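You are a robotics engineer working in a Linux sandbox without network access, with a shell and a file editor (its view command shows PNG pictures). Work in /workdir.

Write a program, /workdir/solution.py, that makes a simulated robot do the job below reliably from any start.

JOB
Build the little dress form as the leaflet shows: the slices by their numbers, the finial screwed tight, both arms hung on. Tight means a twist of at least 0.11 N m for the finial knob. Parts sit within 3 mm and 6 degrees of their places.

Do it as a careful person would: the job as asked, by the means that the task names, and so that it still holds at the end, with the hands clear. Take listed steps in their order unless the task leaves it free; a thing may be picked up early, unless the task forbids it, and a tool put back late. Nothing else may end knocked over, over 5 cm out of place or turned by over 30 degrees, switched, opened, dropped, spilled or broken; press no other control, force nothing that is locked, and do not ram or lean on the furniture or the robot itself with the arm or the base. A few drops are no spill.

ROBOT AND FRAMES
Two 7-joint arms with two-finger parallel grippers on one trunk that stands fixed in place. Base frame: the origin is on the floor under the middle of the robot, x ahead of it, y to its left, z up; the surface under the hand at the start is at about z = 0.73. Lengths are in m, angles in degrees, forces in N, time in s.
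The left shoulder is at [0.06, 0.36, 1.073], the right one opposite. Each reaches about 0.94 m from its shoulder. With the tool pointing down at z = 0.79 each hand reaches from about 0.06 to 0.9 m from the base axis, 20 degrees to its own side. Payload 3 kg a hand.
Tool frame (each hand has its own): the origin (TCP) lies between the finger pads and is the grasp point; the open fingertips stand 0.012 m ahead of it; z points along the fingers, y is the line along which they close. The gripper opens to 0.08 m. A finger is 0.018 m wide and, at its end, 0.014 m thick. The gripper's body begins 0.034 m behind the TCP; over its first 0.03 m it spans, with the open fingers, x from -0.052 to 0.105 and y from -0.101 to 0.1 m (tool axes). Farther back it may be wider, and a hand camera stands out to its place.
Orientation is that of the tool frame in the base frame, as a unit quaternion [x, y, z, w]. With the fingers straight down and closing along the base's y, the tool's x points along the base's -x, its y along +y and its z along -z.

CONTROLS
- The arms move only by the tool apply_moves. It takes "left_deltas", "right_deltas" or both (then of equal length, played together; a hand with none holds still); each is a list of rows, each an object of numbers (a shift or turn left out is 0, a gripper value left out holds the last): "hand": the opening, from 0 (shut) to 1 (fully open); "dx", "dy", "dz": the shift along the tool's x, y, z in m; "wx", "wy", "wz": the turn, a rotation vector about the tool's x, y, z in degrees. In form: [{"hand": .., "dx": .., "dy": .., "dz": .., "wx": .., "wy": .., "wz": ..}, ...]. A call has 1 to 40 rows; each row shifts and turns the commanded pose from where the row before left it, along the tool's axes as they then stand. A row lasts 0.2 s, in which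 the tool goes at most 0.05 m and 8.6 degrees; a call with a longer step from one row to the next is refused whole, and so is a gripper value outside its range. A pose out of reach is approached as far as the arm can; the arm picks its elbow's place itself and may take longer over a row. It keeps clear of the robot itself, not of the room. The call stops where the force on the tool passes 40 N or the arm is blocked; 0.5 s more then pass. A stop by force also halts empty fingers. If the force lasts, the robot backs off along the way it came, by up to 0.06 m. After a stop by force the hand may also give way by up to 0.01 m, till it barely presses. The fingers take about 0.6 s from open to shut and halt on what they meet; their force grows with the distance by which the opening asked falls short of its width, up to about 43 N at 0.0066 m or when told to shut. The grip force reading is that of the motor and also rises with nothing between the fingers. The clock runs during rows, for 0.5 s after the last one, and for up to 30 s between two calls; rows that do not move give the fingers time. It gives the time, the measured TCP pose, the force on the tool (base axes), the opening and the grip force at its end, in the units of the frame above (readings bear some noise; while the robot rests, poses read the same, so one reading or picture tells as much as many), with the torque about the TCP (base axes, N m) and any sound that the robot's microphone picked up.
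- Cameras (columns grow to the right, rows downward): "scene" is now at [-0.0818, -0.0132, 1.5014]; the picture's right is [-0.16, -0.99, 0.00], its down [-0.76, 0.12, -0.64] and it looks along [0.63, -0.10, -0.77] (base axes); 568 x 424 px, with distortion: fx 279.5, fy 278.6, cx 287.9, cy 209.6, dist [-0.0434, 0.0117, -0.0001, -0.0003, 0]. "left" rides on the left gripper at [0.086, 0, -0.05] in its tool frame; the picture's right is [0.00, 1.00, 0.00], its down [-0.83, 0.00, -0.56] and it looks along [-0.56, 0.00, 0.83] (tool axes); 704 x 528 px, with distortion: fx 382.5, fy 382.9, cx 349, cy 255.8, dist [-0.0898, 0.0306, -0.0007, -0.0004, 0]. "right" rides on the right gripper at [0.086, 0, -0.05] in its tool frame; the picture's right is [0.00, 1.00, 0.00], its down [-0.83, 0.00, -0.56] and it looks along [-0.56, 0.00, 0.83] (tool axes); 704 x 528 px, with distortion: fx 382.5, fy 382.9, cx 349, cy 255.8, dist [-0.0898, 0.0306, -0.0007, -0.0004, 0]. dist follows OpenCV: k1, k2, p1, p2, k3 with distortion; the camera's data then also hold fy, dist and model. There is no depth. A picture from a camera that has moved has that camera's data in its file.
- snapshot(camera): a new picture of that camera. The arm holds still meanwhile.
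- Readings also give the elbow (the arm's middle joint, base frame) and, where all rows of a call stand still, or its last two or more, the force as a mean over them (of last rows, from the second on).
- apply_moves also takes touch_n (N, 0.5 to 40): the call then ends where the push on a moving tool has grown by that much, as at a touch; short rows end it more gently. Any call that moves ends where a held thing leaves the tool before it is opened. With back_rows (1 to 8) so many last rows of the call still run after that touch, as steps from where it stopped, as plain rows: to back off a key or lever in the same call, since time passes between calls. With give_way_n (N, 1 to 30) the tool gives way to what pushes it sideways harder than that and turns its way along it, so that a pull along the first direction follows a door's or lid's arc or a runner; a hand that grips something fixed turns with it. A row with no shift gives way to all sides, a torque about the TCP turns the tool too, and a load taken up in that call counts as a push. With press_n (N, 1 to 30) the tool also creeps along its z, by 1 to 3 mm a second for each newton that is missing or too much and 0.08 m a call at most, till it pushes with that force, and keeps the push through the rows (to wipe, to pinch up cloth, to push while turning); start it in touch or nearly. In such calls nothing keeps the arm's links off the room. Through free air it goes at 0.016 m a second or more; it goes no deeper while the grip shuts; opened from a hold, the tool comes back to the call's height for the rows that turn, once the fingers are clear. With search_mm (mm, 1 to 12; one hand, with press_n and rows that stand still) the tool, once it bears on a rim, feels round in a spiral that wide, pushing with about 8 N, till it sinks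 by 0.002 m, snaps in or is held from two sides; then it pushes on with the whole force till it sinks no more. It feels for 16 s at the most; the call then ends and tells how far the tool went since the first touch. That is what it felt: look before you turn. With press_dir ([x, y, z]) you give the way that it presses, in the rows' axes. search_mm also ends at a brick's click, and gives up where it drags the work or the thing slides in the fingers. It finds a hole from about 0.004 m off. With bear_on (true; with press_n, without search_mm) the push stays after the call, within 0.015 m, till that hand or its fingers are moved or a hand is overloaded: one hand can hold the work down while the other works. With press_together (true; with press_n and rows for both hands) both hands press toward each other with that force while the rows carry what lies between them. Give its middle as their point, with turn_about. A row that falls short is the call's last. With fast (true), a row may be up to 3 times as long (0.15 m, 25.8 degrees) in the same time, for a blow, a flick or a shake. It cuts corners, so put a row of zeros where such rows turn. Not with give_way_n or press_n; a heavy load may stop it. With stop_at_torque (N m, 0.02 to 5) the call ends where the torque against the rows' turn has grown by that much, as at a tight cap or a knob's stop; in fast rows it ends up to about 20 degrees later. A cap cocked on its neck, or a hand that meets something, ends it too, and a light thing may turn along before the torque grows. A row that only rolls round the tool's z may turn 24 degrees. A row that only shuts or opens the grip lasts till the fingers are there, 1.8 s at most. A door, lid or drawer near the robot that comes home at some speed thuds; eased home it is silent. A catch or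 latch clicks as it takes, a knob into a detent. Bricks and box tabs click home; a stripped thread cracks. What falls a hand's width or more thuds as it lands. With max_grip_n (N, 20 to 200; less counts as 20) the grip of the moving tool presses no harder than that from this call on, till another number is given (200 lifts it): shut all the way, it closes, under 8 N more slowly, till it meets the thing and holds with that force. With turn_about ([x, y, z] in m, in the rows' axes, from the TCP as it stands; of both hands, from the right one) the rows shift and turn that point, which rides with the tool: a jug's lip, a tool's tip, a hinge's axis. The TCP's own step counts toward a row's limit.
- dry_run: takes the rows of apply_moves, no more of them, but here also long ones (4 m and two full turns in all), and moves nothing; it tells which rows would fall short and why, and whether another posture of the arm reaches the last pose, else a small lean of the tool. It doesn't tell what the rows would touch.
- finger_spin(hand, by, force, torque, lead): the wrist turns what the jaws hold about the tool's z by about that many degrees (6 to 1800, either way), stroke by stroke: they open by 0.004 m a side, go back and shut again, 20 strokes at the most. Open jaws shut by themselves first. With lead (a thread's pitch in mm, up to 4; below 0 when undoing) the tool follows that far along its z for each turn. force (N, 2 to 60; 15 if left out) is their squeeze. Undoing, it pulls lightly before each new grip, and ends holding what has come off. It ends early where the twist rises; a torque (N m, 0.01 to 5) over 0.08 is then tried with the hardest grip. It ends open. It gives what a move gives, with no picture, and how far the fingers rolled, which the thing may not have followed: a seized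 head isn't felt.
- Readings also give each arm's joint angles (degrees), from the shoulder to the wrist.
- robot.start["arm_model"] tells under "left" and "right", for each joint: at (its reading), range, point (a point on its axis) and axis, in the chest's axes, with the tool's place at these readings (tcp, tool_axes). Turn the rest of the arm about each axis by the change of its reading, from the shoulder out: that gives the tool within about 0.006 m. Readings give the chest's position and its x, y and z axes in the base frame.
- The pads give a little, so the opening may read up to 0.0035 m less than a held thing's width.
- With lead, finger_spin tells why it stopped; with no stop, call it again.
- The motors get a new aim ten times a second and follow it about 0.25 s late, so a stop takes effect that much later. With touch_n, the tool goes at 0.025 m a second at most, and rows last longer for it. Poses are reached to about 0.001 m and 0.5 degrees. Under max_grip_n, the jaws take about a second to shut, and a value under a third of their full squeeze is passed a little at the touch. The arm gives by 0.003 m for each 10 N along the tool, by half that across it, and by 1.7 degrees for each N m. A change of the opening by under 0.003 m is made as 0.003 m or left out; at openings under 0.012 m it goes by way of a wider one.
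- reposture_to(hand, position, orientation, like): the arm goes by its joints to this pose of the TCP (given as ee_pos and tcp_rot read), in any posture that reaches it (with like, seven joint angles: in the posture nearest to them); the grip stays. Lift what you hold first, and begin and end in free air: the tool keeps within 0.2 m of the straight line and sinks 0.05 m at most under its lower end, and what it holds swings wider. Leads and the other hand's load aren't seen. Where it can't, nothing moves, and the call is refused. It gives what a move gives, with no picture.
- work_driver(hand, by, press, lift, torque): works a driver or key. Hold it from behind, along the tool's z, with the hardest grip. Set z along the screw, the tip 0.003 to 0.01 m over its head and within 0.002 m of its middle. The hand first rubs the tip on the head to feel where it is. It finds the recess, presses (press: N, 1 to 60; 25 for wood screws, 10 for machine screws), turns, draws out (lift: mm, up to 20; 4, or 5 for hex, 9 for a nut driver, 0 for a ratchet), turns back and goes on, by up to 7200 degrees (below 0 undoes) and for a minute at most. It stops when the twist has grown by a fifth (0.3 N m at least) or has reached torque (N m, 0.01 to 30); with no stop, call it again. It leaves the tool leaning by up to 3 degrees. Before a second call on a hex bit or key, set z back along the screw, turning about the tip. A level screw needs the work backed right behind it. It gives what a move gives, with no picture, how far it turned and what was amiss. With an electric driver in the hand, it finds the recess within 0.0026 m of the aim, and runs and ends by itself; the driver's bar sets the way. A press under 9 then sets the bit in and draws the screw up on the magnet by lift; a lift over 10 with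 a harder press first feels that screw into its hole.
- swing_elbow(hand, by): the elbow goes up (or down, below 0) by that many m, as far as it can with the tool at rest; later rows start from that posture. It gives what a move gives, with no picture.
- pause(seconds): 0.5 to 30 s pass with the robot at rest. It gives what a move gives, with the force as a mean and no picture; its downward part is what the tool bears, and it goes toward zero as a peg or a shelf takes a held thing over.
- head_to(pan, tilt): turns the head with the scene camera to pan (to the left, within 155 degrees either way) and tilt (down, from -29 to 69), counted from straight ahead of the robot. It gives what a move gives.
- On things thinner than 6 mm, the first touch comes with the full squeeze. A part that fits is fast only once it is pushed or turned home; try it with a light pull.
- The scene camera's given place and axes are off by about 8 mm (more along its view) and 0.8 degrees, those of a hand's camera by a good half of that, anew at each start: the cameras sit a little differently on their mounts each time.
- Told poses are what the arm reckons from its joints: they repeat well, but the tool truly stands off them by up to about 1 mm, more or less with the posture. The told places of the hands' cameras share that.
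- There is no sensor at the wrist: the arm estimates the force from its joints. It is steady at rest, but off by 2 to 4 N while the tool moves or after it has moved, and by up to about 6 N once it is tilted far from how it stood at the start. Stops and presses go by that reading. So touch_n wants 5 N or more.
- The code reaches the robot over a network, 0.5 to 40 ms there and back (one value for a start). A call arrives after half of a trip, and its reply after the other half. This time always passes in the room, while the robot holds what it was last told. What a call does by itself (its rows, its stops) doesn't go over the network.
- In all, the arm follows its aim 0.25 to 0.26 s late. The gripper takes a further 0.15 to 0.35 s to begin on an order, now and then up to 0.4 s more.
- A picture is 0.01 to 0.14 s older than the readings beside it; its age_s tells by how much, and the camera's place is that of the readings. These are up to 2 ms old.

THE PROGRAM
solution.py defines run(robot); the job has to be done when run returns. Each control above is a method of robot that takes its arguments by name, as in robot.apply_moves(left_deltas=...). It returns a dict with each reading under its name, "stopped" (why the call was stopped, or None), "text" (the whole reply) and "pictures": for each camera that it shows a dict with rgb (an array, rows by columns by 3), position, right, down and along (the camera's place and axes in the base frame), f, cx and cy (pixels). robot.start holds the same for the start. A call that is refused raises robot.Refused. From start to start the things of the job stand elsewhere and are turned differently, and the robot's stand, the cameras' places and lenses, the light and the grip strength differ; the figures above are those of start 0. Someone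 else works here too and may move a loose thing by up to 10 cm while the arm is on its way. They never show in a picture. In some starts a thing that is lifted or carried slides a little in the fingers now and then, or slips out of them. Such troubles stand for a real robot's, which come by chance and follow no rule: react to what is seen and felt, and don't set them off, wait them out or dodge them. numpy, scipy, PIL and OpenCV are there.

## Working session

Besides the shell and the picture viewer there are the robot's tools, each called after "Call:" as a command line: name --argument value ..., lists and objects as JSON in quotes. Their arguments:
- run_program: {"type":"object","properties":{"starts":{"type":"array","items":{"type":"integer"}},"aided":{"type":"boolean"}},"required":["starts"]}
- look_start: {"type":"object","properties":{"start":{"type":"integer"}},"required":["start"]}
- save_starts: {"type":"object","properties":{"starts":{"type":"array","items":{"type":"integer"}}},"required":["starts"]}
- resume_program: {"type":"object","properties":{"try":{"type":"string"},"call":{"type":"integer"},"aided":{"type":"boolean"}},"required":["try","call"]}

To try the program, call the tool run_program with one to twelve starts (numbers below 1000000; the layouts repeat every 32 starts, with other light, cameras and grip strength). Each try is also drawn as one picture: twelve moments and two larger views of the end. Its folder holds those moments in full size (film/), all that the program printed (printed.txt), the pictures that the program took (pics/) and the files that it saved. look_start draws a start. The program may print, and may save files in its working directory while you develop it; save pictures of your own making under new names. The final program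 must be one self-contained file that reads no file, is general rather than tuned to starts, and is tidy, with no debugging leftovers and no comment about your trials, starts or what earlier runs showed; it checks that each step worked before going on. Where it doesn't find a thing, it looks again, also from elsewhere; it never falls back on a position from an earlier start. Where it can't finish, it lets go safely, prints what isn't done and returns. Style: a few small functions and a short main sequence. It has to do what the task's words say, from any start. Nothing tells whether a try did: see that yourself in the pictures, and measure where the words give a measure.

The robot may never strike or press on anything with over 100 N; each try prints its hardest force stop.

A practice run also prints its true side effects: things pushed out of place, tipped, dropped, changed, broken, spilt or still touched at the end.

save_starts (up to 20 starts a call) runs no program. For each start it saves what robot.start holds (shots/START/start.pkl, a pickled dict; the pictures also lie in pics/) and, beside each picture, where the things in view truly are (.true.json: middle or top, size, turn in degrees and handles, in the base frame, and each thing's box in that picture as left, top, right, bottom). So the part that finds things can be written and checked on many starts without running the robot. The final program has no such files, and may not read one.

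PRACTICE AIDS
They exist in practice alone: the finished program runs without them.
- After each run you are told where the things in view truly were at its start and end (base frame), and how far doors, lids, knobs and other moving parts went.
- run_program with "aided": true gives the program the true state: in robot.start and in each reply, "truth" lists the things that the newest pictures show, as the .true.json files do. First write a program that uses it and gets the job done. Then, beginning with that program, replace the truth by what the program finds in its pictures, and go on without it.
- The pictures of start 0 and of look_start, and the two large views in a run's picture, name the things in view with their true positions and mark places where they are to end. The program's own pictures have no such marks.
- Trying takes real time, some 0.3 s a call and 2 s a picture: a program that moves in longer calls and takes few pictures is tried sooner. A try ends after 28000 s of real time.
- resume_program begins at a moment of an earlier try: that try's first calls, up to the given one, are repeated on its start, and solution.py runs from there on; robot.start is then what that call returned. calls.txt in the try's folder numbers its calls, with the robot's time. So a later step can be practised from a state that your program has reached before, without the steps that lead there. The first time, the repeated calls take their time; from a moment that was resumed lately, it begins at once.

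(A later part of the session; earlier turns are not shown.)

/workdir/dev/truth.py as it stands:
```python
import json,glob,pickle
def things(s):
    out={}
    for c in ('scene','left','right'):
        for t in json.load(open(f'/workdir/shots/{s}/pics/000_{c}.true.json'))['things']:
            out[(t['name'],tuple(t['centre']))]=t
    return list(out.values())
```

```bash
cd /workdir/dev; python3 -c "
from truth import *
import numpy as np
names=['green work board','dress form stand','hem slice','hip slice','belly slice','waist slice','midriff slice','rib slice','bust slice','shoulder slice','form neck','neck disc','finial knob','form arm','dress form leaflet']
for n in names:
  print(n)
  L=[]
  for s in range(32):
    T=things(s)
    b=[t for t in T if t['name']=='green work board'][0]
    for t in T:
      if t['name']==n:
        c=np.array(t['centre'])
        if n!='green work board': c[:2]-=b['centre'][:2]
        L.append('%d:(%.3f %.3f %.3f y%d t%d)'%(s,*c,t['yaw'],t['tilt']))
  print(' '.join(L))
  print(set(tuple(t['size']) for s in range(32) for t in things(s) if t['name']==n))
print(set(t['name'] for s in range(32) for t in things(s)))
"
```

```text
green work board
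0:(0.575 -0.110 0.782 y-90 t0) 1:(0.426 -0.116 0.782 y-89 t0) 2:(0.625 0.090 0.782 y-90 t0) 3:(0.575 0.040 0.782 y-90 t0) 4:(0.715 -0.058 0.782 y-89 t0) 5:(0.621 0.042 0.782 y-91 t0) 6:(0.571 0.100 0.782 y-91 t0) 7:(0.573 0.022 0.782 y-89 t0) 8:(0.625 -0.010 0.782 y-90 t0) 9:(0.725 0.040 0.782 y-90 t0) 10:(0.628 0.088 0.782 y-89 t0) 11:(0.422 -0.001 0.782 y-92 t0) 12:(0.727 0.003 0.782 y-89 t0) 13:(0.584 0.041 0.782 y-90 t0) 14:(0.570 -0.108 0.782 y-89 t0) 15:(0.521 -0.104 0.782 y-90 t0) 16:(0.517 -0.114 0.782 y-90 t0) 17:(0.625 -0.010 0.782 y-90 t0) 18:(0.620 -0.001 0.782 y-90 t0) 19:(0.625 -0.010 0.782 y-90 t0) 20:(0.575 -0.010 0.782 y-90 t0) 21:(0.618 0.083 0.782 y-89 t0) 22:(0.631 -0.115 0.782 y-89 t0) 23:(0.628 0.100 0.782 y-91 t0) 24:(0.625 -0.110 0.782 y-90 t0) 25:(0.627 0.057 0.782 y-89 t0) 26:(0.574 0.040 0.782 y-89 t0) 27:(0.528 -0.019 0.782 y-90 t0) 28:(0.714 0.031 0.782 y-90 t0) 29:(0.524 -0.003 0.782 y-89 t0) 30:(0.621 -0.015 0.782 y-90 t0) 31:(0.617 -0.023 0.782 y-89 t0)
{(0.88, 0.33, 0.104)}
dress form stand
0:(0.021 0.014 0.780 y40 t0) 1:(0.070 -0.010 0.780 y25 t0) 2:(0.089 -0.047 0.780 y-63 t0) 3:(0.046 0.028 0.780 y9 t0) 4:(0.024 -0.037 0.780 y-89 t0) 5:(0.064 0.048 0.780 y-116 t0) 6:(0.022 0.016 0.780 y-95 t0) 7:(-0.005 -0.090 0.780 y-96 t0) 8:(0.101 -0.062 0.780 y-180 t0) 9:(0.075 -0.010 0.780 y-111 t0) 10:(0.099 -0.031 0.780 y101 t0) 11:(0.095 -0.026 0.780 y18 t0) 12:(0.013 -0.034 0.780 y-14 t0) 13:(0.050 -0.008 0.780 y-91 t0) 14:(0.045 -0.045 0.780 y75 t0) 15:(0.020 0.057 0.780 y0 t0) 16:(0.019 0.023 0.780 y149 t0) 17:(0.001 0.003 0.780 y165 t0) 18:(0.020 0.000 0.780 y-90 t0) 19:(0.056 0.001 0.780 y103 t0) 20:(0.020 0.000 0.780 y-90 t0) 21:(0.074 -0.010 0.780 y-93 t0) 22:(0.020 0.000 0.780 y-89 t0) 23:(0.037 0.065 0.780 y161 t0) 24:(-0.004 -0.096 0.780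 y161 t0) 25:(-0.051 -0.104 0.780 y173 t0) 26:(0.065 0.032 0.780 y67 t0) 27:(0.077 -0.049 0.780 y30 t0) 28:(0.111 0.013 0.780 y88 t0) 29:(0.099 -0.003 0.780 y-101 t0) 30:(0.079 -0.003 0.780 y-5 t0) 31:(0.051 -0.036 0.780 y169 t0)
{(0.13, 0.13, 0.083)}
hem slice
0:(0.048 -0.166 0.753 y-39 t0) 1:(0.137 -0.172 0.753 y-84 t0) 2:(0.112 -0.202 0.753 y154 t0) 3:(0.044 -0.198 0.753 y26 t0) 4:(0.027 -0.196 0.753 y110 t0) 5:(0.088 -0.201 0.753 y-83 t0) 6:(0.055 -0.134 0.753 y-65 t0) 7:(0.132 -0.127 0.753 y-12 t0) 8:(0.074 -0.200 0.753 y-112 t0) 9:(0.047 -0.205 0.753 y-6 t0) 10:(0.056 -0.193 0.753 y-169 t0) 11:(0.109 -0.206 0.753 y72 t0) 12:(0.087 -0.173 0.753 y-147 t0) 13:(0.108 -0.202 0.753 y153 t0) 14:(0.123 -0.195 0.753 y-50 t0) 15:(0.119 -0.208 0.753 y-15 t0) 16:(0.098 -0.172 0.753 y14 t0) 17:(0.124 -0.170 0.753 y51 t0) 18:(0.086 -0.167 0.753 y-148 t0) 19:(0.092 -0.200 0.753 y-82 t0) 20:(0.117 -0.182 0.753 y124 t0) 21:(0.121 -0.128 0.753 y-177 t0) 22:(0.095 -0.199 0.753 y-81 t0) 23:(0.081 -0.181 0.753 y-135 t0) 24:(0.130 -0.159 0.753 y94 t0) 25:(0.127 -0.131 0.753 y169 t0) 26:(0.088 -0.144 0.753 y172 t0) 27:(0.090 -0.201 0.753 y-82 t0) 28:(0.052 -0.149 0.753 y-2 t0) 29:(0.015 -0.200 0.753 y-36 t0) 30:(0.074 -0.159 0.753 y-135 t0) 31:(0.044 -0.173 0.753 y-163 t0)
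{(0.088, 0.057, 0.028)}
hip slice
0:(-0.112 0.392 0.753 y21 t0) 1:(-0.125 0.314 0.753 y-145 t0) 2:(-0.163 0.299 0.753 y113 t0) 3:(-0.089 0.394 0.753 y-121 t0) 4:(-0.097 0.357 0.753 y-99 t0) 5:(-0.096 0.401 0.753 y72 t0) 6:(-0.083 0.411 0.753 y96 t0) 7:(-0.115 0.300 0.753 y6 t0) 8:(-0.139 0.267 0.753 y-14 t0) 9:(-0.131 0.351 0.753 y162 t0) 10:(-0.085 0.283 0.753 y-78 t0) 11:(-0.073 0.439 0.753 y-102 t0) 12:(-0.159 0.272 0.753 y-11 t0) 13:(-0.152 0.360 0.753 y142 t0) 14:(-0.117 0.338 0.753 y-162 t0) 15:(-0.107 0.268 0.753 y177 t0) 16:(-0.102 0.328 0.753 y-12 t0) 17:(-0.117 0.323 0.753 y-178 t0) 18:(-0.126 0.315 0.753 y-57 t0) 19:(-0.160 0.382 0.753 y50 t0) 20:(-0.080 0.297 0.753 y-15 t0) 21:(-0.163 0.321 0.753 y-26 t0) 22:(-0.134 0.299 0.753 y4 t0) 23:(-0.087 0.291 0.753 y-90 t0) 24:(-0.052 0.362 0.753 y31 t0) 25:(-0.150 0.344 0.753 y-79 t0) 26:(-0.078 0.443 0.752 y146 t14) 27:(-0.138 0.396 0.753 y103 t0) 28:(-0.103 0.392 0.753 y138 t0) 29:(-0.140 0.377 0.753 y-96 t0) 30:(-0.042 0.395 0.753 y-115 t0) 31:(-0.139 0.285 0.753 y-83 t0)
{(0.088, 0.057, 0.028)}
belly slice
0:(-0.025 -0.336 0.753 y95 t0) 1:(0.027 -0.320 0.753 y136 t0) 2:(0.016 -0.331 0.753 y-177 t0) 3:(-0.014 -0.343 0.753 y34 t0) 4:(0.003 -0.383 0.753 y45 t0) 5:(-0.015 -0.374 0.753 y-68 t0) 6:(-0.028 -0.324 0.753 y99 t0) 7:(-0.003 -0.395 0.753 y-1 t0) 8:(0.007 -0.345 0.753 y-10 t0) 9:(-0.051 -0.381 0.753 y64 t0) 10:(-0.007 -0.360 0.753 y-77 t0) 11:(0.024 -0.375 0.753 y-112 t0) 12:(0.006 -0.374 0.753 y-74 t0) 13:(0.037 -0.390 0.753 y-2 t0) 14:(-0.042 -0.350 0.753 y88 t0) 15:(0.031 -0.373 0.753 y-122 t0) 16:(0.021 -0.320 0.753 y83 t0) 17:(0.028 -0.321 0.753 y-131 t0) 18:(0.004 -0.361 0.753 y-169 t0) 19:(0.017 -0.395 0.753 y118 t0) 20:(0.002 -0.377 0.753 y-167 t0) 21:(0.034 -0.390 0.753 y-162 t0) 22:(0.022 -0.349 0.753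 y11 t0) 23:(0.022 -0.377 0.753 y1 t0) 24:(0.026 -0.346 0.753 y134 t0) 25:(0.025 -0.379 0.753 y20 t0) 26:(0.012 -0.333 0.753 y102 t0) 27:(0.015 -0.350 0.753 y-63 t0) 28:(0.030 -0.332 0.753 y163 t0) 29:(-0.024 -0.330 0.753 y84 t0) 30:(0.002 -0.397 0.753 y-162 t0) 31:(0.025 -0.348 0.753 y133 t0)
{(0.08, 0.052, 0.028)}
waist slice
0:(0.137 0.161 0.753 y111 t0) 1:(0.125 0.240 0.753 y-10 t0) 2:(0.123 0.154 0.753 y-68 t0) 3:(0.100 0.249 0.753 y176 t0) 4:(0.134 0.120 0.753 y123 t0) 5:(0.090 0.198 0.753 y92 t0) 6:(0.138 0.195 0.753 y13 t0) 7:(0.131 0.199 0.753 y-54 t0) 8:(0.116 0.183 0.753 y-85 t0) 9:(0.113 0.248 0.753 y52 t0) 10:(0.075 0.121 0.753 y-31 t0) 11:(0.106 0.139 0.753 y152 t0) 12:(0.077 0.232 0.753 y-110 t0) 13:(0.106 0.265 0.753 y1 t0) 14:(0.129 0.216 0.753 y80 t0) 15:(0.140 0.174 0.753 y-53 t0) 16:(0.074 0.180 0.753 y-173 t0) 17:(0.101 0.274 0.753 y38 t0) 18:(0.116 0.261 0.753 y-117 t0) 19:(0.148 0.217 0.753 y100 t0) 20:(0.134 0.103 0.753 y94 t0) 21:(0.105 0.146 0.753 y-106 t0) 22:(0.135 0.119 0.753 y9 t0) 23:(0.129 0.208 0.753 y64 t0) 24:(0.133 0.216 0.753 y-11 t0) 25:(0.166 0.309 0.751 y-124 t16) 26:(0.086 0.178 0.753 y-96 t0) 27:(0.132 0.186 0.753 y-106 t0) 28:(0.094 0.161 0.753 y132 t0) 29:(0.117 0.247 0.753 y126 t0) 30:(0.095 0.140 0.753 y-43 t0) 31:(0.111 0.140 0.753 y14 t0)
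{(0.066, 0.044, 0.028)}
midriff slice
0:(-0.070 -0.212 0.753 y-78 t0) 1:(-0.077 -0.211 0.753 y154 t0) 2:(-0.064 -0.212 0.753 y-71 t0) 3:(-0.121 -0.237 0.753 y79 t0) 4:(-0.114 -0.226 0.753 y173 t0) 5:(-0.081 -0.257 0.753 y-42 t0) 6:(-0.134 -0.269 0.753 y-177 t0) 7:(-0.054 -0.256 0.753 y-168 t0) 8:(-0.133 -0.226 0.753 y-70 t0) 9:(-0.129 -0.209 0.753 y-97 t0) 10:(-0.140 -0.248 0.753 y40 t0) 11:(-0.122 -0.219 0.753 y170 t0) 12:(-0.066 -0.230 0.753 y-163 t0) 13:(-0.095 -0.261 0.753 y-28 t0) 14:(-0.141 -0.218 0.753 y82 t0) 15:(-0.066 -0.240 0.753 y-130 t0) 16:(-0.132 -0.245 0.753 y1 t0) 17:(-0.144 -0.216 0.753 y-107 t0) 18:(-0.052 -0.222 0.753 y54 t0) 19:(-0.164 -0.241 0.753 y-125 t0) 20:(-0.044 -0.219 0.753 y135 t0) 21:(-0.096 -0.257 0.753 y159 t0) 22:(-0.035 -0.211 0.753 y-164 t0) 23:(-0.143 -0.238 0.753 y73 t0) 24:(-0.082 -0.245 0.753 y131 t0) 25:(-0.093 -0.231 0.753 y-97 t0) 26:(-0.127 -0.248 0.753 y79 t0) 27:(-0.145 -0.214 0.753 y158 t0) 28:(-0.072 -0.217 0.753 y3 t0) 29:(-0.149 -0.234 0.753 y-163 t0) 30:(-0.135 -0.224 0.753 y-87 t0) 31:(-0.120 -0.213 0.753 y-87 t0)
{(0.074, 0.052, 0.028)}
rib slice
0:(0.122 0.290 0.753 y104 t0) 1:(0.140 0.355 0.753 y-66 t0) 2:(0.106 0.346 0.753 y115 t0) 3:(0.102 0.380 0.753 y-103 t0) 4:(0.007 0.301 0.753 y-52 t0) 5:(0.151 0.445 0.752 y106 t13) 6:(0.173 0.364 0.753 y-85 t0) 7:(0.156 0.423 0.753 y40 t0) 8:(0.017 0.358 0.753 y103 t0) 9:(0.042 0.406 0.753 y-24 t0) 10:(0.118 0.330 0.753 y159 t0) 11:(0.158 0.359 0.753 y-167 t0) 12:(0.067 0.405 0.753 y-51 t0) 13:(0.048 0.395 0.753 y-57 t0) 14:(0.034 0.340 0.753 y32 t0) 15:(0.168 0.381 0.752 y-173 t14) 16:(0.059 0.412 0.753 y-103 t0) 17:(0.062 0.392 0.753 y6 t0) 18:(0.020 0.415 0.753 y-38 t0) 19:(0.061 0.429 0.753 y-149 t0) 20:(0.174 0.281 0.751 y-18 t12) 21:(0.118 0.382 0.753 y-73 t0) 22:(0.153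 0.327 0.753 y-157 t0) 23:(0.165 0.375 0.753 y126 t0) 24:(0.125 0.434 0.753 y22 t0) 25:(0.074 0.406 0.753 y176 t0) 26:(0.096 0.270 0.753 y163 t0) 27:(0.128 0.395 0.753 y49 t0) 28:(0.047 0.345 0.753 y80 t0) 29:(0.029 0.361 0.753 y-51 t0) 30:(0.154 0.281 0.753 y-5 t0) 31:(0.063 0.387 0.753 y-124 t0)
{(0.08, 0.058, 0.028)}
bust slice
0:(-0.021 0.210 0.753 y158 t0) 1:(0.057 0.142 0.753 y0 t0) 2:(0.005 0.164 0.753 y-161 t0) 3:(-0.003 0.211 0.753 y-151 t0) 4:(-0.027 0.148 0.753 y91 t0) 5:(-0.010 0.264 0.753 y-68 t0) 6:(0.030 0.240 0.753 y102 t0) 7:(-0.010 0.255 0.753 y-101 t0) 8:(-0.033 0.156 0.753 y-86 t0) 9:(0.014 0.267 0.753 y1 t0) 10:(-0.037 0.126 0.753 y123 t0) 11:(0.019 0.312 0.753 y-88 t0) 12:(-0.009 0.230 0.753 y-101 t0) 13:(0.011 0.155 0.753 y88 t0) 14:(0.000 0.138 0.753 y108 t0) 15:(0.011 0.195 0.753 y-18 t0) 16:(-0.033 0.227 0.753 y157 t0) 17:(-0.056 0.162 0.753 y-128 t0) 18:(0.001 0.135 0.753 y7 t0) 19:(-0.039 0.271 0.753 y-179 t0) 20:(0.045 0.220 0.753 y-11 t0) 21:(-0.030 0.256 0.753 y-117 t0) 22:(0.001 0.203 0.753 y-65 t0) 23:(-0.001 0.231 0.753 y-103 t0) 24:(-0.030 0.234 0.753 y80 t0) 25:(-0.020 0.191 0.753 y-141 t0) 26:(-0.046 0.220 0.753 y132 t0) 27:(0.000 0.175 0.753 y-14 t0) 28:(-0.019 0.185 0.753 y-51 t0) 29:(-0.012 0.197 0.753 y-142 t0) 30:(0.021 0.226 0.753 y178 t0) 31:(-0.023 0.134 0.753 y-12 t0)
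{(0.092, 0.058, 0.028)}
shoulder slice
0:(-0.141 -0.394 0.754 y157 t0) 1:(-0.141 -0.381 0.754 y85 t0) 2:(-0.095 -0.343 0.754 y-104 t0) 3:(-0.161 -0.370 0.754 y68 t0) 4:(-0.133 -0.361 0.754 y23 t0) 5:(-0.138 -0.376 0.754 y-132 t0) 6:(-0.124 -0.386 0.754 y-118 t0) 7:(-0.144 -0.370 0.754 y146 t0) 8:(-0.146 -0.327 0.754 y-158 t0) 9:(-0.154 -0.360 0.754 y52 t0) 10:(-0.134 -0.341 0.754 y-14 t0) 11:(-0.104 -0.336 0.754 y88 t0) 12:(-0.089 -0.342 0.754 y-90 t0) 13:(-0.096 -0.389 0.754 y80 t0) 14:(-0.145 -0.380 0.754 y86 t0) 15:(-0.120 -0.373 0.754 y-19 t0) 16:(-0.086 -0.347 0.754 y-127 t0) 17:(-0.162 -0.364 0.754 y-85 t0) 18:(-0.119 -0.330 0.754 y0 t0) 19:(-0.110 -0.360 0.754 y-95 t0) 20:(-0.141 -0.316 0.754 y96 t0) 21:(-0.099 -0.401 0.754 y-32 t0) 22:(-0.079 -0.400 0.754 y111 t0) 23:(-0.152 -0.394 0.754 y-29 t0) 24:(-0.148 -0.375 0.754 y68 t0) 25:(-0.128 -0.317 0.754 y9 t0) 26:(-0.106 -0.362 0.754 y-94 t0) 27:(-0.152 -0.317 0.754 y-13 t0) 28:(-0.143 -0.358 0.754 y63 t0) 29:(-0.141 -0.386 0.754 y135 t0) 30:(-0.109 -0.360 0.754 y-95 t0) 31:(-0.157 -0.365 0.754 y-96 t0)
{(0.1, 0.049, 0.03)}
form neck
0:(-0.133 -0.126 0.759 y100 t0) 1:(-0.079 0.411 0.759 y-70 t0) 2:(0.007 0.284 0.759 y173 t0) 3:(-0.153 0.051 0.759 y112 t0) 4:(0.061 0.202 0.759 y-52 t0) 5:(-0.134 0.077 0.759 y-69 t0) 6:(0.010 0.333 0.759 y53 t0) 7:(-0.135 -0.148 0.759 y-146 t0) 8:(-0.078 0.482 0.743 y178 t97) 9:(0.013 0.204 0.759 y146 t0) 10:(-0.015 0.368 0.759 y-51 t0) 11:(-0.160 -0.098 0.759 y-83 t0) 12:(0.125 0.141 0.759 y68 t0) 13:(-0.109 0.166 0.759 y-167 t0) 14:(-0.023 -0.166 0.759 y0 t0) 15:(0.135 0.309 0.759 y16 t0) 16:(0.153 0.006 0.759 y54 t0) 17:(0.162 0.188 0.759 y169 t0) 18:(0.130 -0.037 0.759 y133 t0) 19:(-0.134 0.122 0.759 y140 t0) 20:(-0.058 -0.132 0.759 y-32 t0) 21:(-0.113 -0.046 0.759 y-90 t0) 22:(0.127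 -0.113 0.759 y-15 t0) 23:(-0.146 0.065 0.759 y-133 t0) 24:(0.135 0.141 0.759 y88 t0) 25:(-0.076 0.357 0.759 y39 t0) 26:(0.013 0.323 0.759 y-124 t0) 27:(-0.028 0.262 0.759 y55 t0) 28:(-0.159 0.288 0.759 y-79 t0) 29:(0.157 0.113 0.759 y-108 t0) 30:(-0.107 -0.059 0.759 y-84 t0) 31:(-0.059 0.252 0.759 y-118 t0)
{(0.031, 0.031, 0.04)}
neck disc
0:(-0.115 0.000 0.749 y-90 t0) 1:(-0.115 -0.003 0.749 y-89 t0) 2:(-0.115 0.000 0.749 y-90 t0) 3:(-0.115 0.000 0.749 y-90 t0) 4:(-0.115 -0.003 0.749 y-89 t0) 5:(-0.115 0.003 0.749 y-91 t0) 6:(-0.115 0.003 0.749 y-91 t0) 7:(-0.115 -0.002 0.749 y-89 t0) 8:(-0.115 0.000 0.749 y-90 t0) 9:(-0.115 0.000 0.749 y-90 t0) 10:(-0.115 -0.002 0.749 y-89 t0) 11:(-0.115 0.004 0.749 y-92 t0) 12:(-0.115 -0.003 0.749 y-89 t0) 13:(-0.115 0.000 0.749 y-90 t0) 14:(-0.115 -0.002 0.749 y-89 t0) 15:(-0.115 -0.001 0.749 y-90 t0) 16:(-0.115 0.000 0.749 y-90 t0) 17:(-0.115 0.000 0.749 y-90 t0) 18:(-0.115 0.000 0.749 y-90 t0) 19:(-0.115 0.000 0.749 y-90 t0) 20:(-0.115 0.000 0.749 y-90 t0) 21:(-0.115 -0.001 0.749 y-89 t0) 22:(-0.115 -0.002 0.749 y-89 t0) 23:(-0.115 0.002 0.749 y-91 t0) 24:(-0.115 0.000 0.749 y-90 t0) 25:(-0.115 -0.002 0.749 y-89 t0) 26:(-0.115 -0.002 0.749 y-89 t0) 27:(-0.115 0.000 0.749 y-90 t0) 28:(-0.115 -0.001 0.749 y-90 t0) 29:(-0.115 -0.001 0.749 y-89 t0) 30:(-0.115 0.000 0.749 y-90 t0) 31:(-0.115 -0.002 0.749 y-89 t0)
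{(0.029, 0.029, 0.005)}
finial knob
0:(-0.193 0.099 0.741 y-176 t78) 1:(-0.159 -0.032 0.750 y-32 t90) 2:(-0.161 -0.044 0.750 y-108 t90) 3:(0.004 -0.125 0.750 y134 t90) 4:(-0.120 0.218 0.750 y88 t90) 5:(0.017 -0.148 0.750 y11 t90) 6:(0.136 0.063 0.750 y102 t90) 7:(-0.084 0.082 0.750 y-179 t90) 8:(-0.139 0.051 0.750 y-129 t90) 9:(0.010 0.120 0.750 y-162 t90) 10:(-0.127 0.071 0.750 y52 t90) 11:(-0.019 0.141 0.750 y79 t90) 12:(-0.162 -0.025 0.750 y-43 t90) 13:(0.016 -0.151 0.750 y148 t90) 14:(-0.080 -0.071 0.750 y136 t90) 15:(-0.153 0.073 0.750 y25 t90) 16:(0.270 -0.261 0.741 y172 t90) 17:(-0.135 0.215 0.750 y-134 t90) 18:(-0.128 0.204 0.750 y-160 t90) 19:(0.121 -0.114 0.750 y123 t90) 20:(0.147 -0.028 0.750 y-158 t90) 21:(-0.025 -0.183 0.750 y113 t90) 22:(-0.145 -0.130 0.750 y169 t90) 23:(-0.133 -0.081 0.750 y-1 t90) 24:(0.115 0.046 0.750 y-3 t90) 25:(0.193 0.109 0.741 y-25 t90) 26:(-0.088 -0.050 0.750 y-110 t90) 27:(-0.145 0.051 0.750 y-154 t90) 28:(-0.064 -0.127 0.750 y-61 t90) 29:(0.104 0.153 0.750 y-96 t90) 30:(-0.137 0.142 0.750 y16 t90) 31:(-0.160 0.095 0.750 y94 t90)
{(0.022, 0.022, 0.029)}
form arm
0:(0.100 -0.405 0.797 y-90 t2) 0:(0.100 -0.305 0.797 y90 t2) 1:(0.108 -0.403 0.797 y-89 t2) 1:(0.105 -0.304 0.797 y91 t2) 2:(0.100 -0.405 0.797 y-90 t2) 2:(0.100 -0.305 0.797 y90 t2) 3:(0.100 -0.405 0.797 y-90 t2) 3:(0.100 -0.305 0.797 y90 t2) 4:(0.110 -0.403 0.797 y-89 t2) 4:(0.107 -0.303 0.797 y91 t2) 5:(0.092 -0.406 0.797 y-91 t2) 5:(0.094 -0.307 0.797 y89 t2) 6:(0.090 -0.407 0.797 y-91 t2) 6:(0.092 -0.307 0.797 y89 t2) 7:(0.106 -0.403 0.797 y-89 t2) 7:(0.104 -0.304 0.797 y91 t2) 8:(0.100 -0.405 0.797 y-90 t2) 8:(0.100 -0.305 0.797 y90 t2) 9:(0.100 -0.405 0.797 y-90 t2) 9:(0.100 -0.305 0.797 y90 t2) 10:(0.108 -0.403 0.797 y-89 t2) 10:(0.105 -0.303 0.797 y91 t2) 11:(0.086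 -0.408 0.797 y-92 t2) 11:(0.089 -0.308 0.797 y88 t2) 12:(0.108 -0.403 0.797 y-89 t2) 12:(0.105 -0.303 0.797 y91 t2) 13:(0.102 -0.405 0.797 y-90 t2) 13:(0.101 -0.305 0.797 y90 t2) 14:(0.105 -0.404 0.797 y-89 t2) 14:(0.103 -0.304 0.797 y91 t2) 15:(0.102 -0.405 0.797 y-90 t2) 15:(0.101 -0.305 0.797 y90 t2) 16:(0.100 -0.405 0.797 y-90 t2) 16:(0.099 -0.305 0.797 y90 t2) 17:(0.100 -0.405 0.797 y-90 t2) 17:(0.100 -0.305 0.797 y90 t2) 18:(0.100 -0.404 0.797 y-90 t2) 18:(0.099 -0.305 0.797 y90 t2) 19:(0.100 -0.405 0.797 y-90 t2) 19:(0.100 -0.305 0.797 y90 t2) 20:(0.100 -0.405 0.797 y-90 t2) 20:(0.100 -0.305 0.797 y90 t2) 21:(0.107 -0.403 0.797 y-89 t2) 21:(0.105 -0.303 0.797 y91 t2) 22:(0.107 -0.403 0.797 y-89 t2) 22:(0.105 -0.304 0.797 y91 t2) 23:(0.094 -0.406 0.797 y-91 t2) 23:(0.095 -0.306 0.797 y89 t2) 24:(0.100 -0.305 0.797 y90 t2) 25:(0.110 -0.402 0.797 y-89 t2) 25:(0.107 -0.302 0.797 y91 t2) 26:(0.106 -0.404 0.797 y-89 t2) 26:(0.104 -0.304 0.797 y91 t2) 27:(0.098 -0.406 0.797 y-90 t2) 27:(0.098 -0.306 0.797 y90 t2) 28:(0.104 -0.404 0.797 y-90 t2) 28:(0.103 -0.304 0.797 y90 t2) 29:(0.107 -0.403 0.797 y-89 t2) 29:(0.105 -0.303 0.797 y91 t2) 30:(0.102 -0.405 0.797 y-90 t2) 30:(0.101 -0.305 0.797 y90 t2) 31:(0.106 -0.404 0.797 y-89 t2) 31:(0.104 -0.304 0.797 y91 t2)
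{(0.044, 0.021, 0.096)}
dress form leaflet
0:(0.320 0.026 0.863 y-88 t0) 1:(0.324 0.006 0.863 y-91 t0) 3:(0.302 -0.110 0.863 y-91 t0) 7:(0.332 -0.021 0.863 y-94 t0) 11:(0.342 -0.020 0.863 y-83 t0) 13:(0.318 -0.062 0.863 y-90 t0) 14:(0.312 0.033 0.863 y-89 t0) 15:(0.318 0.044 0.863 y-86 t0) 16:(0.331 0.087 0.863 y-85 t0) 17:(0.319 0.067 0.863 y-90 t0) 18:(0.282 0.044 0.863 y-89 t0) 19:(0.310 0.058 0.863 y-89 t0) 20:(0.336 -0.031 0.863 y-91 t0) 26:(0.326 -0.050 0.863 y-97 t0) 27:(0.317 -0.093 0.863 y-88 t0) 29:(0.322 -0.062 0.863 y-81 t0) 30:(0.305 0.013 0.863 y-90 t0)
{(0.42, 0.193, 0.265)}
{'form neck', 'dress form stand', 'neck disc', 'green work board', 'hip slice', 'dress form leaflet', 'hem slice', 'shoulder slice', 'belly slice', 'bust slice', 'form arm', 'finial knob', 'rib slice', 'midriff slice', 'waist slice'}
```

```bash
cd /workdir/dev; python3 -c "
import pickle,numpy as np,cv2
ims=[pickle.load(open(f'../shots/{s}/start.pkl','rb'))['pictures']['scene']['rgb'] for s in (2,4,5,8,9,16,25,28,24)]
M=np.vstack([np.hstack(ims[i:i+3]) for i in (0,3,6)])
cv2.imwrite('m.png',M[...,::-1])
"
```

```text
(no output)
```

View /workdir/dev/m.png

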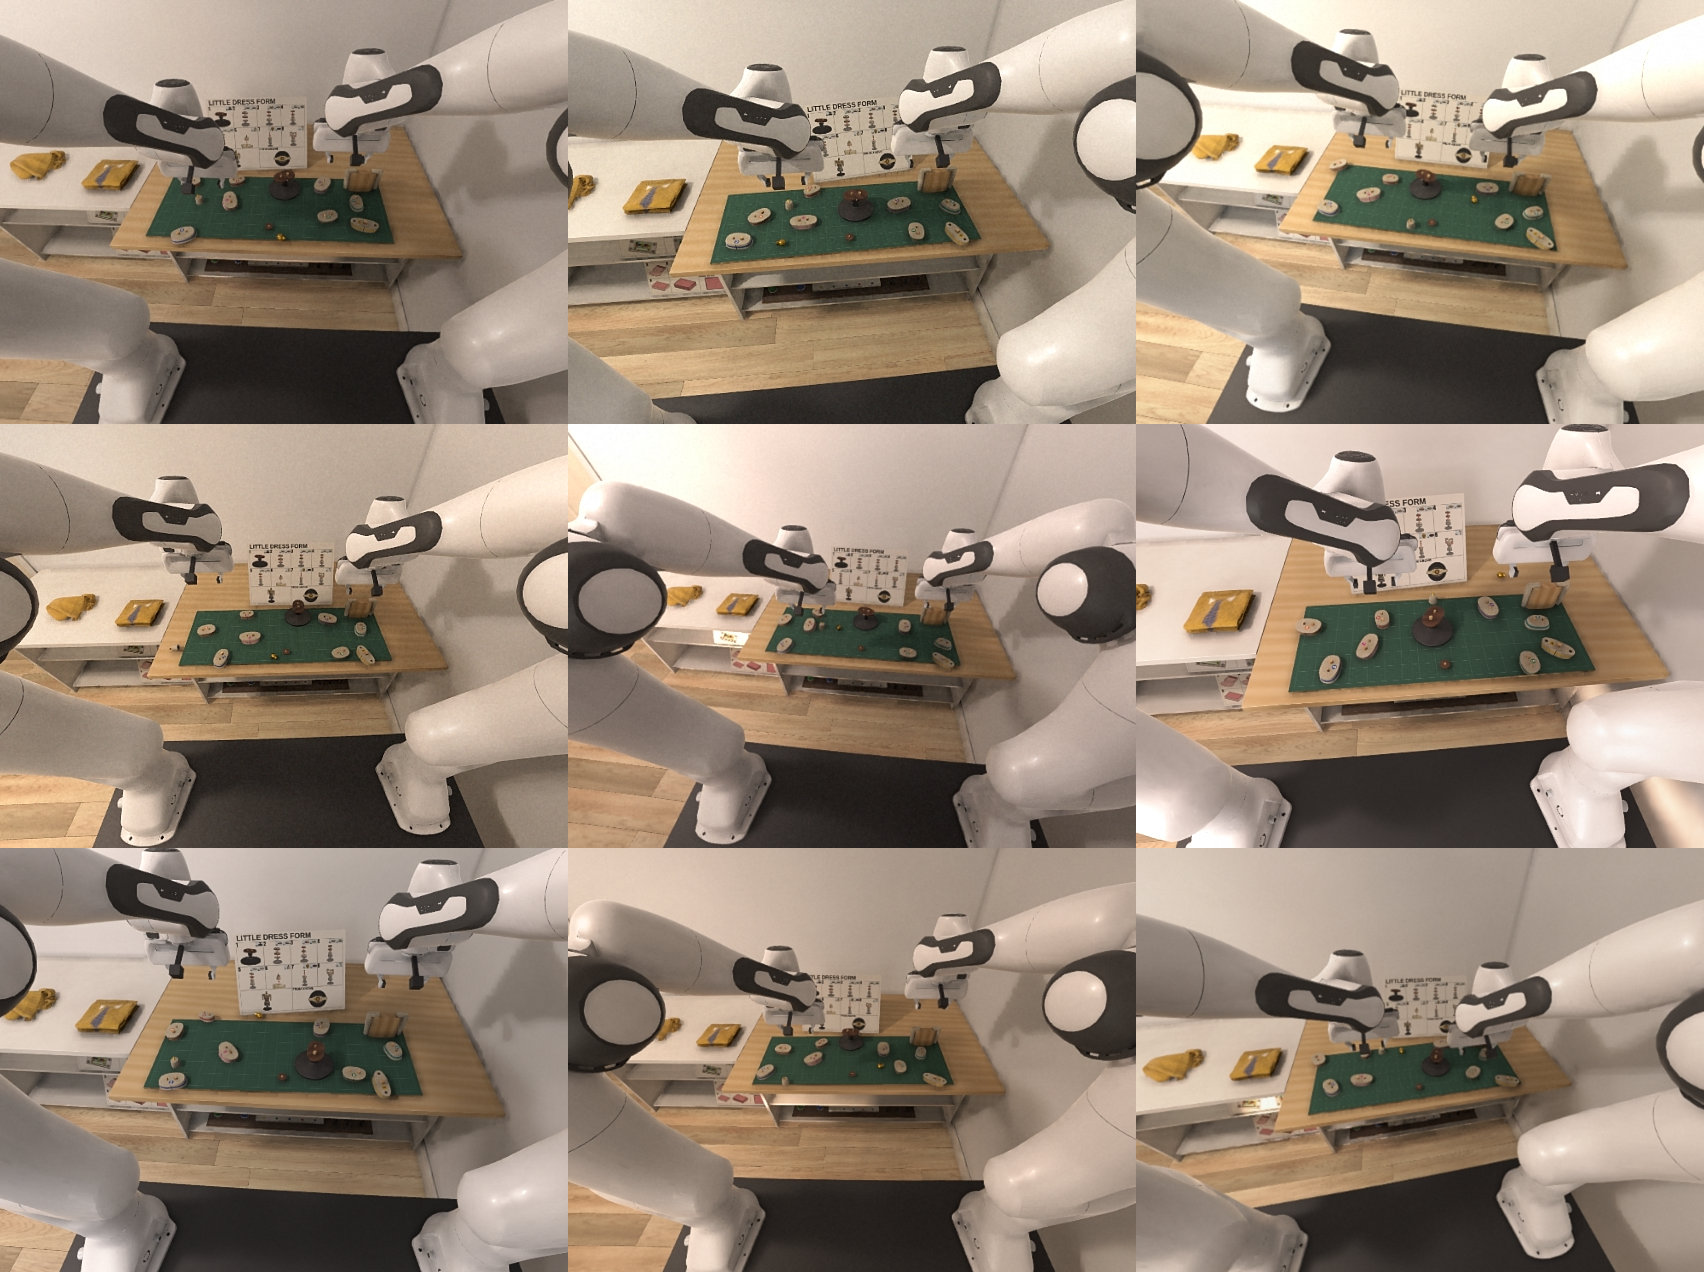

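```bash
cd /workdir; cat > dev/lib0.py <<'E'
import numpy as np, cv2, pickle
from scipy.spatial.transform import Rotation as Rot, Slerp
DOWN=np.diag([-1.,1.,-1.])
def Rz(d): return Rot.from_euler('z',d,degrees=True).as_matrix()
def Ry(d): return Rot.from_euler('y',d,degrees=True).as_matrix()
def Rx(d): return Rot.from_euler('x',d,degrees=True).as_matrix()
class Bot:
    def __init__(s,robot):
        s.r=robot; s.last=robot.start; s.n=0
    def pose(s,h):
        return np.array(s.last[h+'_ee_pos'],float), Rot.from_quat(s.last[h+'_tcp_rot']).as_matrix()
    def rows(s,h,p,R,step=0.048,ang=8.4,hand=None):
        p0,R0=s.pose(h)
        rv=Rot.from_matrix(R0.T@R).as_rotvec()
        n=int(max(1,np.ceil(np.linalg.norm(p-p0)/step),np.ceil(np.degrees(np.linalg.norm(rv))/ang)))
        out=[];Rc=R0
        for i in range(n):
            d=Rc.T@(p-p0)/n; w=np.degrees(rv)/n
            row=dict(dx=d[0],dy=d[1],dz=d[2],wx=w[0],wy=w[1],wz=w[2])
            if hand is not None: row['hand']=hand
            out.append({k:float(v) for k,v in row.items()}); Rc=Rc@Rot.from_rotvec(rv/n).as_matrix()
        return out
    def go(s,h,p,R,step=0.048,hand=None,**kw):
        p=np.array(p,float)
        rows=s.rows(h,p,R,step,hand=hand)
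        for i in range(0,len(rows),40):
            s.last=s.r.apply_moves(**{h+'_deltas':rows[i:i+40]},**kw)
        q,Q=s.pose(h)
        print('go',h,p.round(4),'err mm',((q-p)*1e3).round(1),'deg %.2f'%np.degrees(Rot.from_matrix(Q.T@R).magnitude()),s.last['stopped'],'t',s.last['time'],'pics',list(s.last.get('pictures',{})),'j',s.last[h+'_joint angles'],'F',s.last[h+'_ft_force'])
        return s.last
    def snap(s,c,name):
        r=s.r.snapshot(camera=c); pic=r['pictures'][c]
        cv2.imwrite(name+'.png',pic['rgb'][...,::-1]); pickle.dump((pic,r.get('truth'),{k:v for k,v in s.last.items() if k!='pictures'}),open(name+'.pkl','wb'))
        return pic
    def lookat(s,h,target,dist,yaw,pitch):
        """pitch: camera's angle below the horizon; yaw: heading"""
        R=Rz(yaw)@Ry(pitch-56)@DOWN
        along=R@np.array([-0.56,0,0.83]); cam=np.array(target)-dist*along
        return s.go(h,cam-R@np.array([0.086,0,-0.05]),R)
E
cat dev/lib0.py > solution.py; cat >> solution.py <<'E'
def run(robot):
    b=Bot(robot)
    print(robot.start.get('truth'))
    b.go('left',[0.5,0.4,1.05],DOWN)
    print(b.last['text'])
    b.go('right',[0.5,-0.2,1.05],DOWN)
    b.lookat('right',[0.895,-0.084,0.87],0.33,0,35); b.snap('right','leaf0')
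    for i,(y,z) in enumerate([(0.02,0.92),(-0.19,0.92),(-0.19,0.83),(0.02,0.83)]):
        b.lookat('right',[0.895+(z-0.863)*0.7,y,z],0.2,0,40); b.snap('right','leaf%d'%(i+1))
    b.go('right',[0.55,-0.2,1.0],DOWN)
    for name,t in dict(stand=[0.596,-0.096,0.80],hem=[0.623,-0.276,0.755],shoulder=[0.434,-0.504,0.755],neck=[0.442,-0.236,0.76],disc=[0.46,-0.11,0.749],finial=[0.382,-0.011,0.741],arm=[0.675,-0.465,0.80]).items():
        b.lookat('right',t,0.19,0,60); b.snap('right',name+'_a')
        b.lookat('right',t,0.19,0,90); b.snap('right',name+'_b')
        p,R=b.pose('right'); b.go('right',[p[0],p[1],0.95],DOWN)
E
```

```text
(no output)
```

Call:
run_program --starts '[0]' --aided true

```text
start 0: the program ran to its end; ended at 58 s after 48 calls; force stops 0; side effects: none; picture: runs/004_start0/film.png
truly, at the start (base frame, m): dress form stand middle [0.596, -0.096, 0.78], turned 40.0 degrees; hem slice middle [0.623, -0.276, 0.753], turned -39.0 degrees; hip slice middle [0.463, 0.282, 0.753], turned 21.0 degrees; belly slice middle [0.55, -0.446, 0.753], turned 95.0 degrees; waist slice middle [0.712, 0.051, 0.753], turned 111.0 degrees; midriff slice middle [0.505, -0.322, 0.753], turned -78.0 degrees; rib slice middle [0.697, 0.18, 0.753], turned 104.0 degrees; bust slice middle [0.554, 0.1, 0.753], turned 158.0 degrees; shoulder slice middle [0.434, -0.504, 0.754], turned 157.0 degrees; form neck middle [0.442, -0.236, 0.759], turned 100.0 degrees; neck disc middle [0.46, -0.11, 0.749], turned -90.0 degrees; form arm middle [0.675, -0.515, 0.797], turned -90.0 degrees; form arm middle [0.675, -0.415, 0.797], turned 90.0 degrees; finial knob middle [0.382, -0.011, 0.741], turned -176.0 degrees; dress form leaflet middle [0.895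, -0.084, 0.863], turned -88.0 degrees; green work board middle [0.575, -0.11, 0.782], turned -90.0 degrees
truly, at the end (base frame, m): dress form stand middle [0.596, -0.096, 0.78], turned 40.0 degrees; hem slice middle [0.623, -0.276, 0.753], turned -39.0 degrees; hip slice middle [0.463, 0.282, 0.753], turned 21.0 degrees; belly slice middle [0.55, -0.446, 0.753], turned 95.0 degrees; waist slice middle [0.712, 0.051, 0.753], turned 111.0 degrees; midriff slice middle [0.505, -0.322, 0.753], turned -78.0 degrees; rib slice middle [0.697, 0.18, 0.753], turned 104.0 degrees; bust slice middle [0.554, 0.1, 0.753], turned 158.0 degrees; shoulder slice middle [0.434, -0.504, 0.754], turned 157.0 degrees; form neck middle [0.442, -0.236, 0.759], turned 100.0 degrees; neck disc middle [0.46, -0.11, 0.749], turned -90.0 degrees; form arm middle [0.675, -0.515, 0.797], turned -90.0 degrees; form arm middle [0.675, -0.415, 0.797], turned 90.0 degrees; finial knob middle [0.382, -0.011, 0.741], turned -176.0 degrees; folded toddler sweatshirt middle [0.724, 0.6, 0.768], turned -89.0 degrees; green work board middle [0.575, -0.11, 0.782], turned -90.0 degrees
-2.0, 48.3, 11.9, 76.8, -4.0, 89.4, 9.8] F [2.2, 1.6, 0.2]
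go right [ 0.6655 -0.277   0.95  ] err mm [ 1.   0.7 -0.1] deg 0.20 None t 28.1 pics [] j [-4.0, 19.3, 12.7, 111.8, -5.6, 49.6, 11.6] F [0.9, -1.9, 0.0]
go right [ 0.4212 -0.504   0.8639] err mm [-0.5  0.3 -0.4] deg 0.55 None t 30.2 pics [] j [-21.5, -0.9, -0.1, 156.3, -2.4, 28.0, -19.6] F [3.5, 1.4, -0.2]
go right [ 0.4773 -0.504   0.8557] err mm [-0.5 -0.3 -0.9] deg 0.55 None t 32.4 pics [] j [-20.1, 20.9, 4.5, 123.6, -10.9, 69.4, -8.0] F [2.6, -1.6, 0.5]
go right [ 0.4768 -0.5043  0.95  ] err mm [0.8 0.4 0.6] deg 0.38 None t 34.7 pics [] j [-22.8, -7.2, 3.9, 146.8, 0.2, 40.4, -19.2] F [1.2, -0.2, -0.7]
go right [ 0.4292 -0.236   0.8689] err mm [-0.3 -0.7  0.8] deg 0.16 None t 37.2 pics [] j [-4.9, -2.0, 23.5, 155.8, 4.4, 29.8, 14.8] F [2.0, -0.8, -0.1]
go right [ 0.4853 -0.236   0.8607] err mm [-1.   0.6  0.2] deg 0.41 None t 39.3 pics [] j [-6.2, 21.4, 19.9, 123.5, 1.2, 69.4, 13.5] F [1.6, -1.7, 0.4]
go right [ 0.4843 -0.2354  0.95  ] err mm [ 0.2  0.2 -0.5] deg 0.28 None t 40.8 pics [] j [-5.3, -7.4, 21.9, 146.6, 4.1, 40.5, 13.3] F [0.2, -1.4, -0.9]
go right [ 0.4472 -0.11    0.8579] err mm [-0.1  1.   0.6] deg 0.36 None t 42.1 pics [] j [3.3, 10.9, 28.1, 142.5, -6.0, 31.5, 36.7] F [3.8, -1.8, -0.8]
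go right [ 0.5033 -0.11    0.8497] err mm [ 0.8 -0.6 -0.7] deg 0.18 None t 43.6 pics [] j [-1.8, 33.1, 28.5, 110.4, -0.6, 71.0, 27.1] F [2.8, -1.3, 0.2]
go right [ 0.5041 -0.1106  0.95  ] err mm [0.5 0.1 0.2] deg 0.28 None t 46.0 pics [] j [-1.7, 3.8, 31.0, 134.2, -2.9, 42.4, 31.5] F [2.1, 0.2, 0.4]
go right [ 0.3692 -0.011   0.8499] err mm [-0.6  0.1 -0.4] deg 0.32 None t 47.5 pics [] j [11.6, 13.8, 34.6, 142.0, -10.5, 29.8, 54.8] F [4.2, 0.3, 1.1]
go right [ 0.4253 -0.011   0.8417] err mm [ 0.5  0.1 -0.3] deg 0.51 None t 48.8 pics [] j [2.2, 34.2, 36.7, 115.1, 1.4, 64.2, 37.7] F [2.8, 0.4, 0.5]
go right [ 0.4258 -0.0109  0.95  ] err mm [-1.5 -0.6  0.3] deg 0.47 None t 50.5 pics [] j [3.8, 3.3, 39.9, 135.1, -3.6, 42.2, 46.4] F [1.5, -0.3, 0.5]
go right [ 0.6622 -0.465   0.9089] err mm [ 1.2  2.3 -0.5] deg 0.35 None t 54.0 pics [] j [-23.8, 25.1, 15.3, 109.4, -9.0, 50.9, -3.8] F [2.0, -1.0, -1.5]
go right [ 0.7183 -0.465   0.9007] err mm [-1.2 -0.5  0.9] deg 0.21 None t 55.4 pics [] j [-12.8, 60.8, 10.9, 46.9, -12.4, 106.7, -4.5] F [1.2, 0.1, 1.3]
go right [ 0.7171 -0.4655  0.95  ] err mm [ 1.7 -0.1 -2.5] deg 0.57 None t 57.7 pics [] j [-21.8, 28.8, 14.7, 97.8, -9.0, 54.9, -3.6] F [2.2, -0.3, 0.3]
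```

```bash
cd /workdir/runs/004_start0; ls . pics film; head -c 6000 printed.txt | tail -c 3500; cat calls.txt | head
```

```text
.:
arm_a.pkl
arm_a.png
arm_b.pkl
arm_b.png
calls.txt
disc_a.pkl
disc_a.png
disc_b.pkl
disc_b.png
film
film.png
finial_a.pkl
finial_a.png
finial_b.pkl
finial_b.png
hem_a.pkl
hem_a.png
hem_b.pkl
hem_b.png
leaf0.pkl
leaf0.png
leaf1.pkl
leaf1.png
leaf2.pkl
leaf2.png
leaf3.pkl
leaf3.png
leaf4.pkl
leaf4.png
neck_a.pkl
neck_a.png
neck_b.pkl
neck_b.png
pics
printed.txt
shoulder_a.pkl
shoulder_a.png
shoulder_b.pkl
shoulder_b.png
solution.py
stand_a.pkl
stand_a.png
stand_b.pkl
stand_b.png

film:
00_0s.png
01_6s.png
02_11s.png
03_18s.png
04_24s.png
05_30s.png
06_30s.png
07_37s.png
08_44s.png
09_49s.png
10_54s.png
11_58s.png

pics:
000_left.json
000_left.png
000_right.json
000_right.png
000_scene.json
000_scene.png
005_right.json
005_right.png
007_right.json
007_right.png
009_right.json
009_right.png
012_right.json
012_right.png
014_right.json
014_right.png
018_right.json
018_right.png
020_right.json
020_right.png
024_right.json
024_right.png
026_right.json
026_right.png
030_right.json
030_right.png
032_right.json
032_right.png
036_right.json
036_right.png
038_right.json
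038_right.png
041_right.json
041_right.png
044_right.json
044_right.png
047_right.json
047_right.png
050_right.json
050_right.png
054_right.json
054_right.png
056_right.json
056_right.png
t: [-0.001, 1.0, -0.002, 0.0]
left_ft_force: [1.9, -2.1, 0.6]
left_wrist_torque: [0.15, 0.11, 0.06]
left_finger_gap: 0.0799
left_grip_force: 0.1
left_joint angles: [4.2, -17.1, -9.0, 140.3, -2.9, 56.7, -2.8]
left_elbow: [0.046, 0.374, 1.3991]
right_ee_pos: [0.4247, -0.3489, 1.0615]
right_tcp_rot: [0.0, 1.0, 0.0, 0.0]
right_ft_force: [1.6, -0.2, 0.3]
right_wrist_torque: [0.12, 0.13, -0.1]
right_finger_gap: 0.0799
right_grip_force: 0.0
right_joint angles: [0.9, -32.3, 0.8, 151.5, 0.5, 60.8, 1.3]
right_elbow: [-0.0391, -0.3609, 1.3837]
left joints allow a turn about the tool's z of: [250.0, -130.0]
chest position: [0.0003, -0.0003, 1.073]
chest axes: [[1.0, 0.0001, -0.0002], [-0.0001, 1.0, 0.0002], [0.0002, -0.0002, 1.0]]
head pan, tilt: [-9.1, 50.5]
go right [ 0.5  -0.2   1.05] err mm [-1.4 -0.5  1. ] deg 0.00 None t 4.0 pics [] j [7.0, -12.8, 12.5, 135.7, 3.3, 56.8, 17.4] F [2.4, 1.2, -2.1]
go right [ 0.7225 -0.084   1.0436] err mm [ 0.2  0.2 -0.5] deg 0.40 None t 5.9 pics [] j [12.6, 22.7, 12.8, 98.1, -19.6, 42.3, 36.2] F [3.5, -0.8, 0.4]
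go right [0.8779 0.02   1.0243] err mm [-45.  -30.1   5.9] deg 1.95 None t 8.3 pics [] j [22.4, 62.4, 10.9, 31.7, -18.6, 70.7, 30.0] F [2.5, -1.9, -1.4]
go right [ 0.8779 -0.19    1.0243] err mm [1.1 0.3 0.3] deg 0.17 None t 10.0 pics [] j [6.7, 54.4, 11.9, 47.0, -14.4, 64.1, 17.0] F [0.7, -0.3, 0.9]
go right [ 0.8149 -0.19    0.9343] err mm [-0.2 -0.4 -0.5] deg 0.13 None t 11.3 pics [] j [2.9, 41.8, 13.0, 82.9, -17.9, 41.6, 23.5] F [1.8, -0.3, 0.0]
go right [0.8149 0.02   0.9343] err mm [-0.6  1.4 -0.3] deg 0.28 None t 13.2 pics [] j [23.5, 63.1, 10.6, 43.9, -19.2, 60.3, 34.7] F [0.3, -1.4, -0.4]
go right [ 0.55 -0.2   1.  ] err mm [ 0.8 -0.1 -1. ] deg 0.56 None t 16.2 pics [] j [2.5, -0.5, 15.6, 130.5, -0.3, 49.6, 18.0] F [3.2, 0.7, -3.4]
go right [ 0.5832 -0.096   0.9089] err mm [-0.6 -1.6  0. ] deg 0.27 None t 18.2 pics [] j [7.1, 21.2, 20.0, 116.2, -7.0, 47.7, 30.9] F [2.6, -1.4, -1.5]
go right [ 0.6393 -0.096   0.9007] err mm [-0.7  0.7  0.9] deg 0.18 None t 19.7 pics [] j [8.0, 49.6, 19.3, 69.7, -0.9, 94.1, 25.1] F [4.2, 1.0, 1.0]
go right [ 0.6386 -0.0953  0.95  ] err mm [ 0.4 -0.6 -0.7] deg 0.28 None t 21.3 pics [] j [8.2, 23.5, 17.9, 106.4, -8.9, 51.3, 30.3] F [2.3, -1.9, -0.3]
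go right [ 0.6102 -0.276   0.8639] err mm [0.4 0.7 1.2] deg 0.32 None t 23.6 pics [] j [-4.1, 21.5, 12.8, 122.7, -6.8, 40.5, 13.6] F [1.8, -0.5, -1.7]
go right [ 0.6663 -0.276   0.8557] err mm [-0.8 -1.   0.1] deg 0.21 None t 25.7 pics [] j [-2.0, 48.3, 11.9, 76.8, -4.0, 89.4, 9.8] F [2.2, 1.6, 0.2]
go right [ 0.6655 -0.277   0.95  ] err mm [ 1.   0.7 -0.1] deg 0.20 None t 28.1 pics [] j [-4.0, 19.3, 12.7, 111.8, -5.6, 49.6, 11.6] F [0.9, -1.9, 0.0]
go right [ 0.4212 -0.504   0.8639] err mm [-0.5  0.3 -0.4] deg 0.55 None t 30.2 pics [] j [-21.5, -0.9, -0.1, 156.3, -2.4, 28.0, -19.6] F [3.5, 1.4, -0.2]
go right [ 0.4773 -0.504   0.8557] err mm [-0.5 -0.3 -0.9] deg 0.55 None t 32.4 pics [] j [-20.1, 20.9, 4.5, 123.6, -10.9, 69.4, -8.0] F [2.6, -1.6, 0.5]
go right [ 0.4768 -0.5043  0.95  ] err mm [0.8 0.4 0.6] deg 0.38 None t 34.7 pics [] j [-22.8, -7.2, 3.9, 146.8, 0.2, 40.4, -19.2] F [1.2, -0.2, -0.7]
go right [ 0.4292 -0.236   0.8689] err mm [-0.3 -0.7  0.8] deg 0.16 None t 37.2 pics [] j [-4.9, -2.0, 23.5, 155.8, 4.4, 29.8, 14.8] F [2.0, -0.8, -0.1]
go right [ 0.4853 -0.236   0.8607] err mm [-1.   0.6  0.2] deg 0.41 None t 39.3 pics [] j [-6.2, 21.4, 19.9, 123.5, 1.2, 69.4, 13.5] F [1.6, -1.7, 0.4]
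go right [ 0.4843 -1 2.0 s apply_moves
2 4.0 s apply_moves
3 5.9 s apply_moves
4 5.9 s snapshot
5 8.3 s apply_moves
6 8.3 s snapshot
7 10.0 s apply_moves
8 10.0 s snapshot
9 11.3 s apply_moves
10 11.3 s snapshot
```

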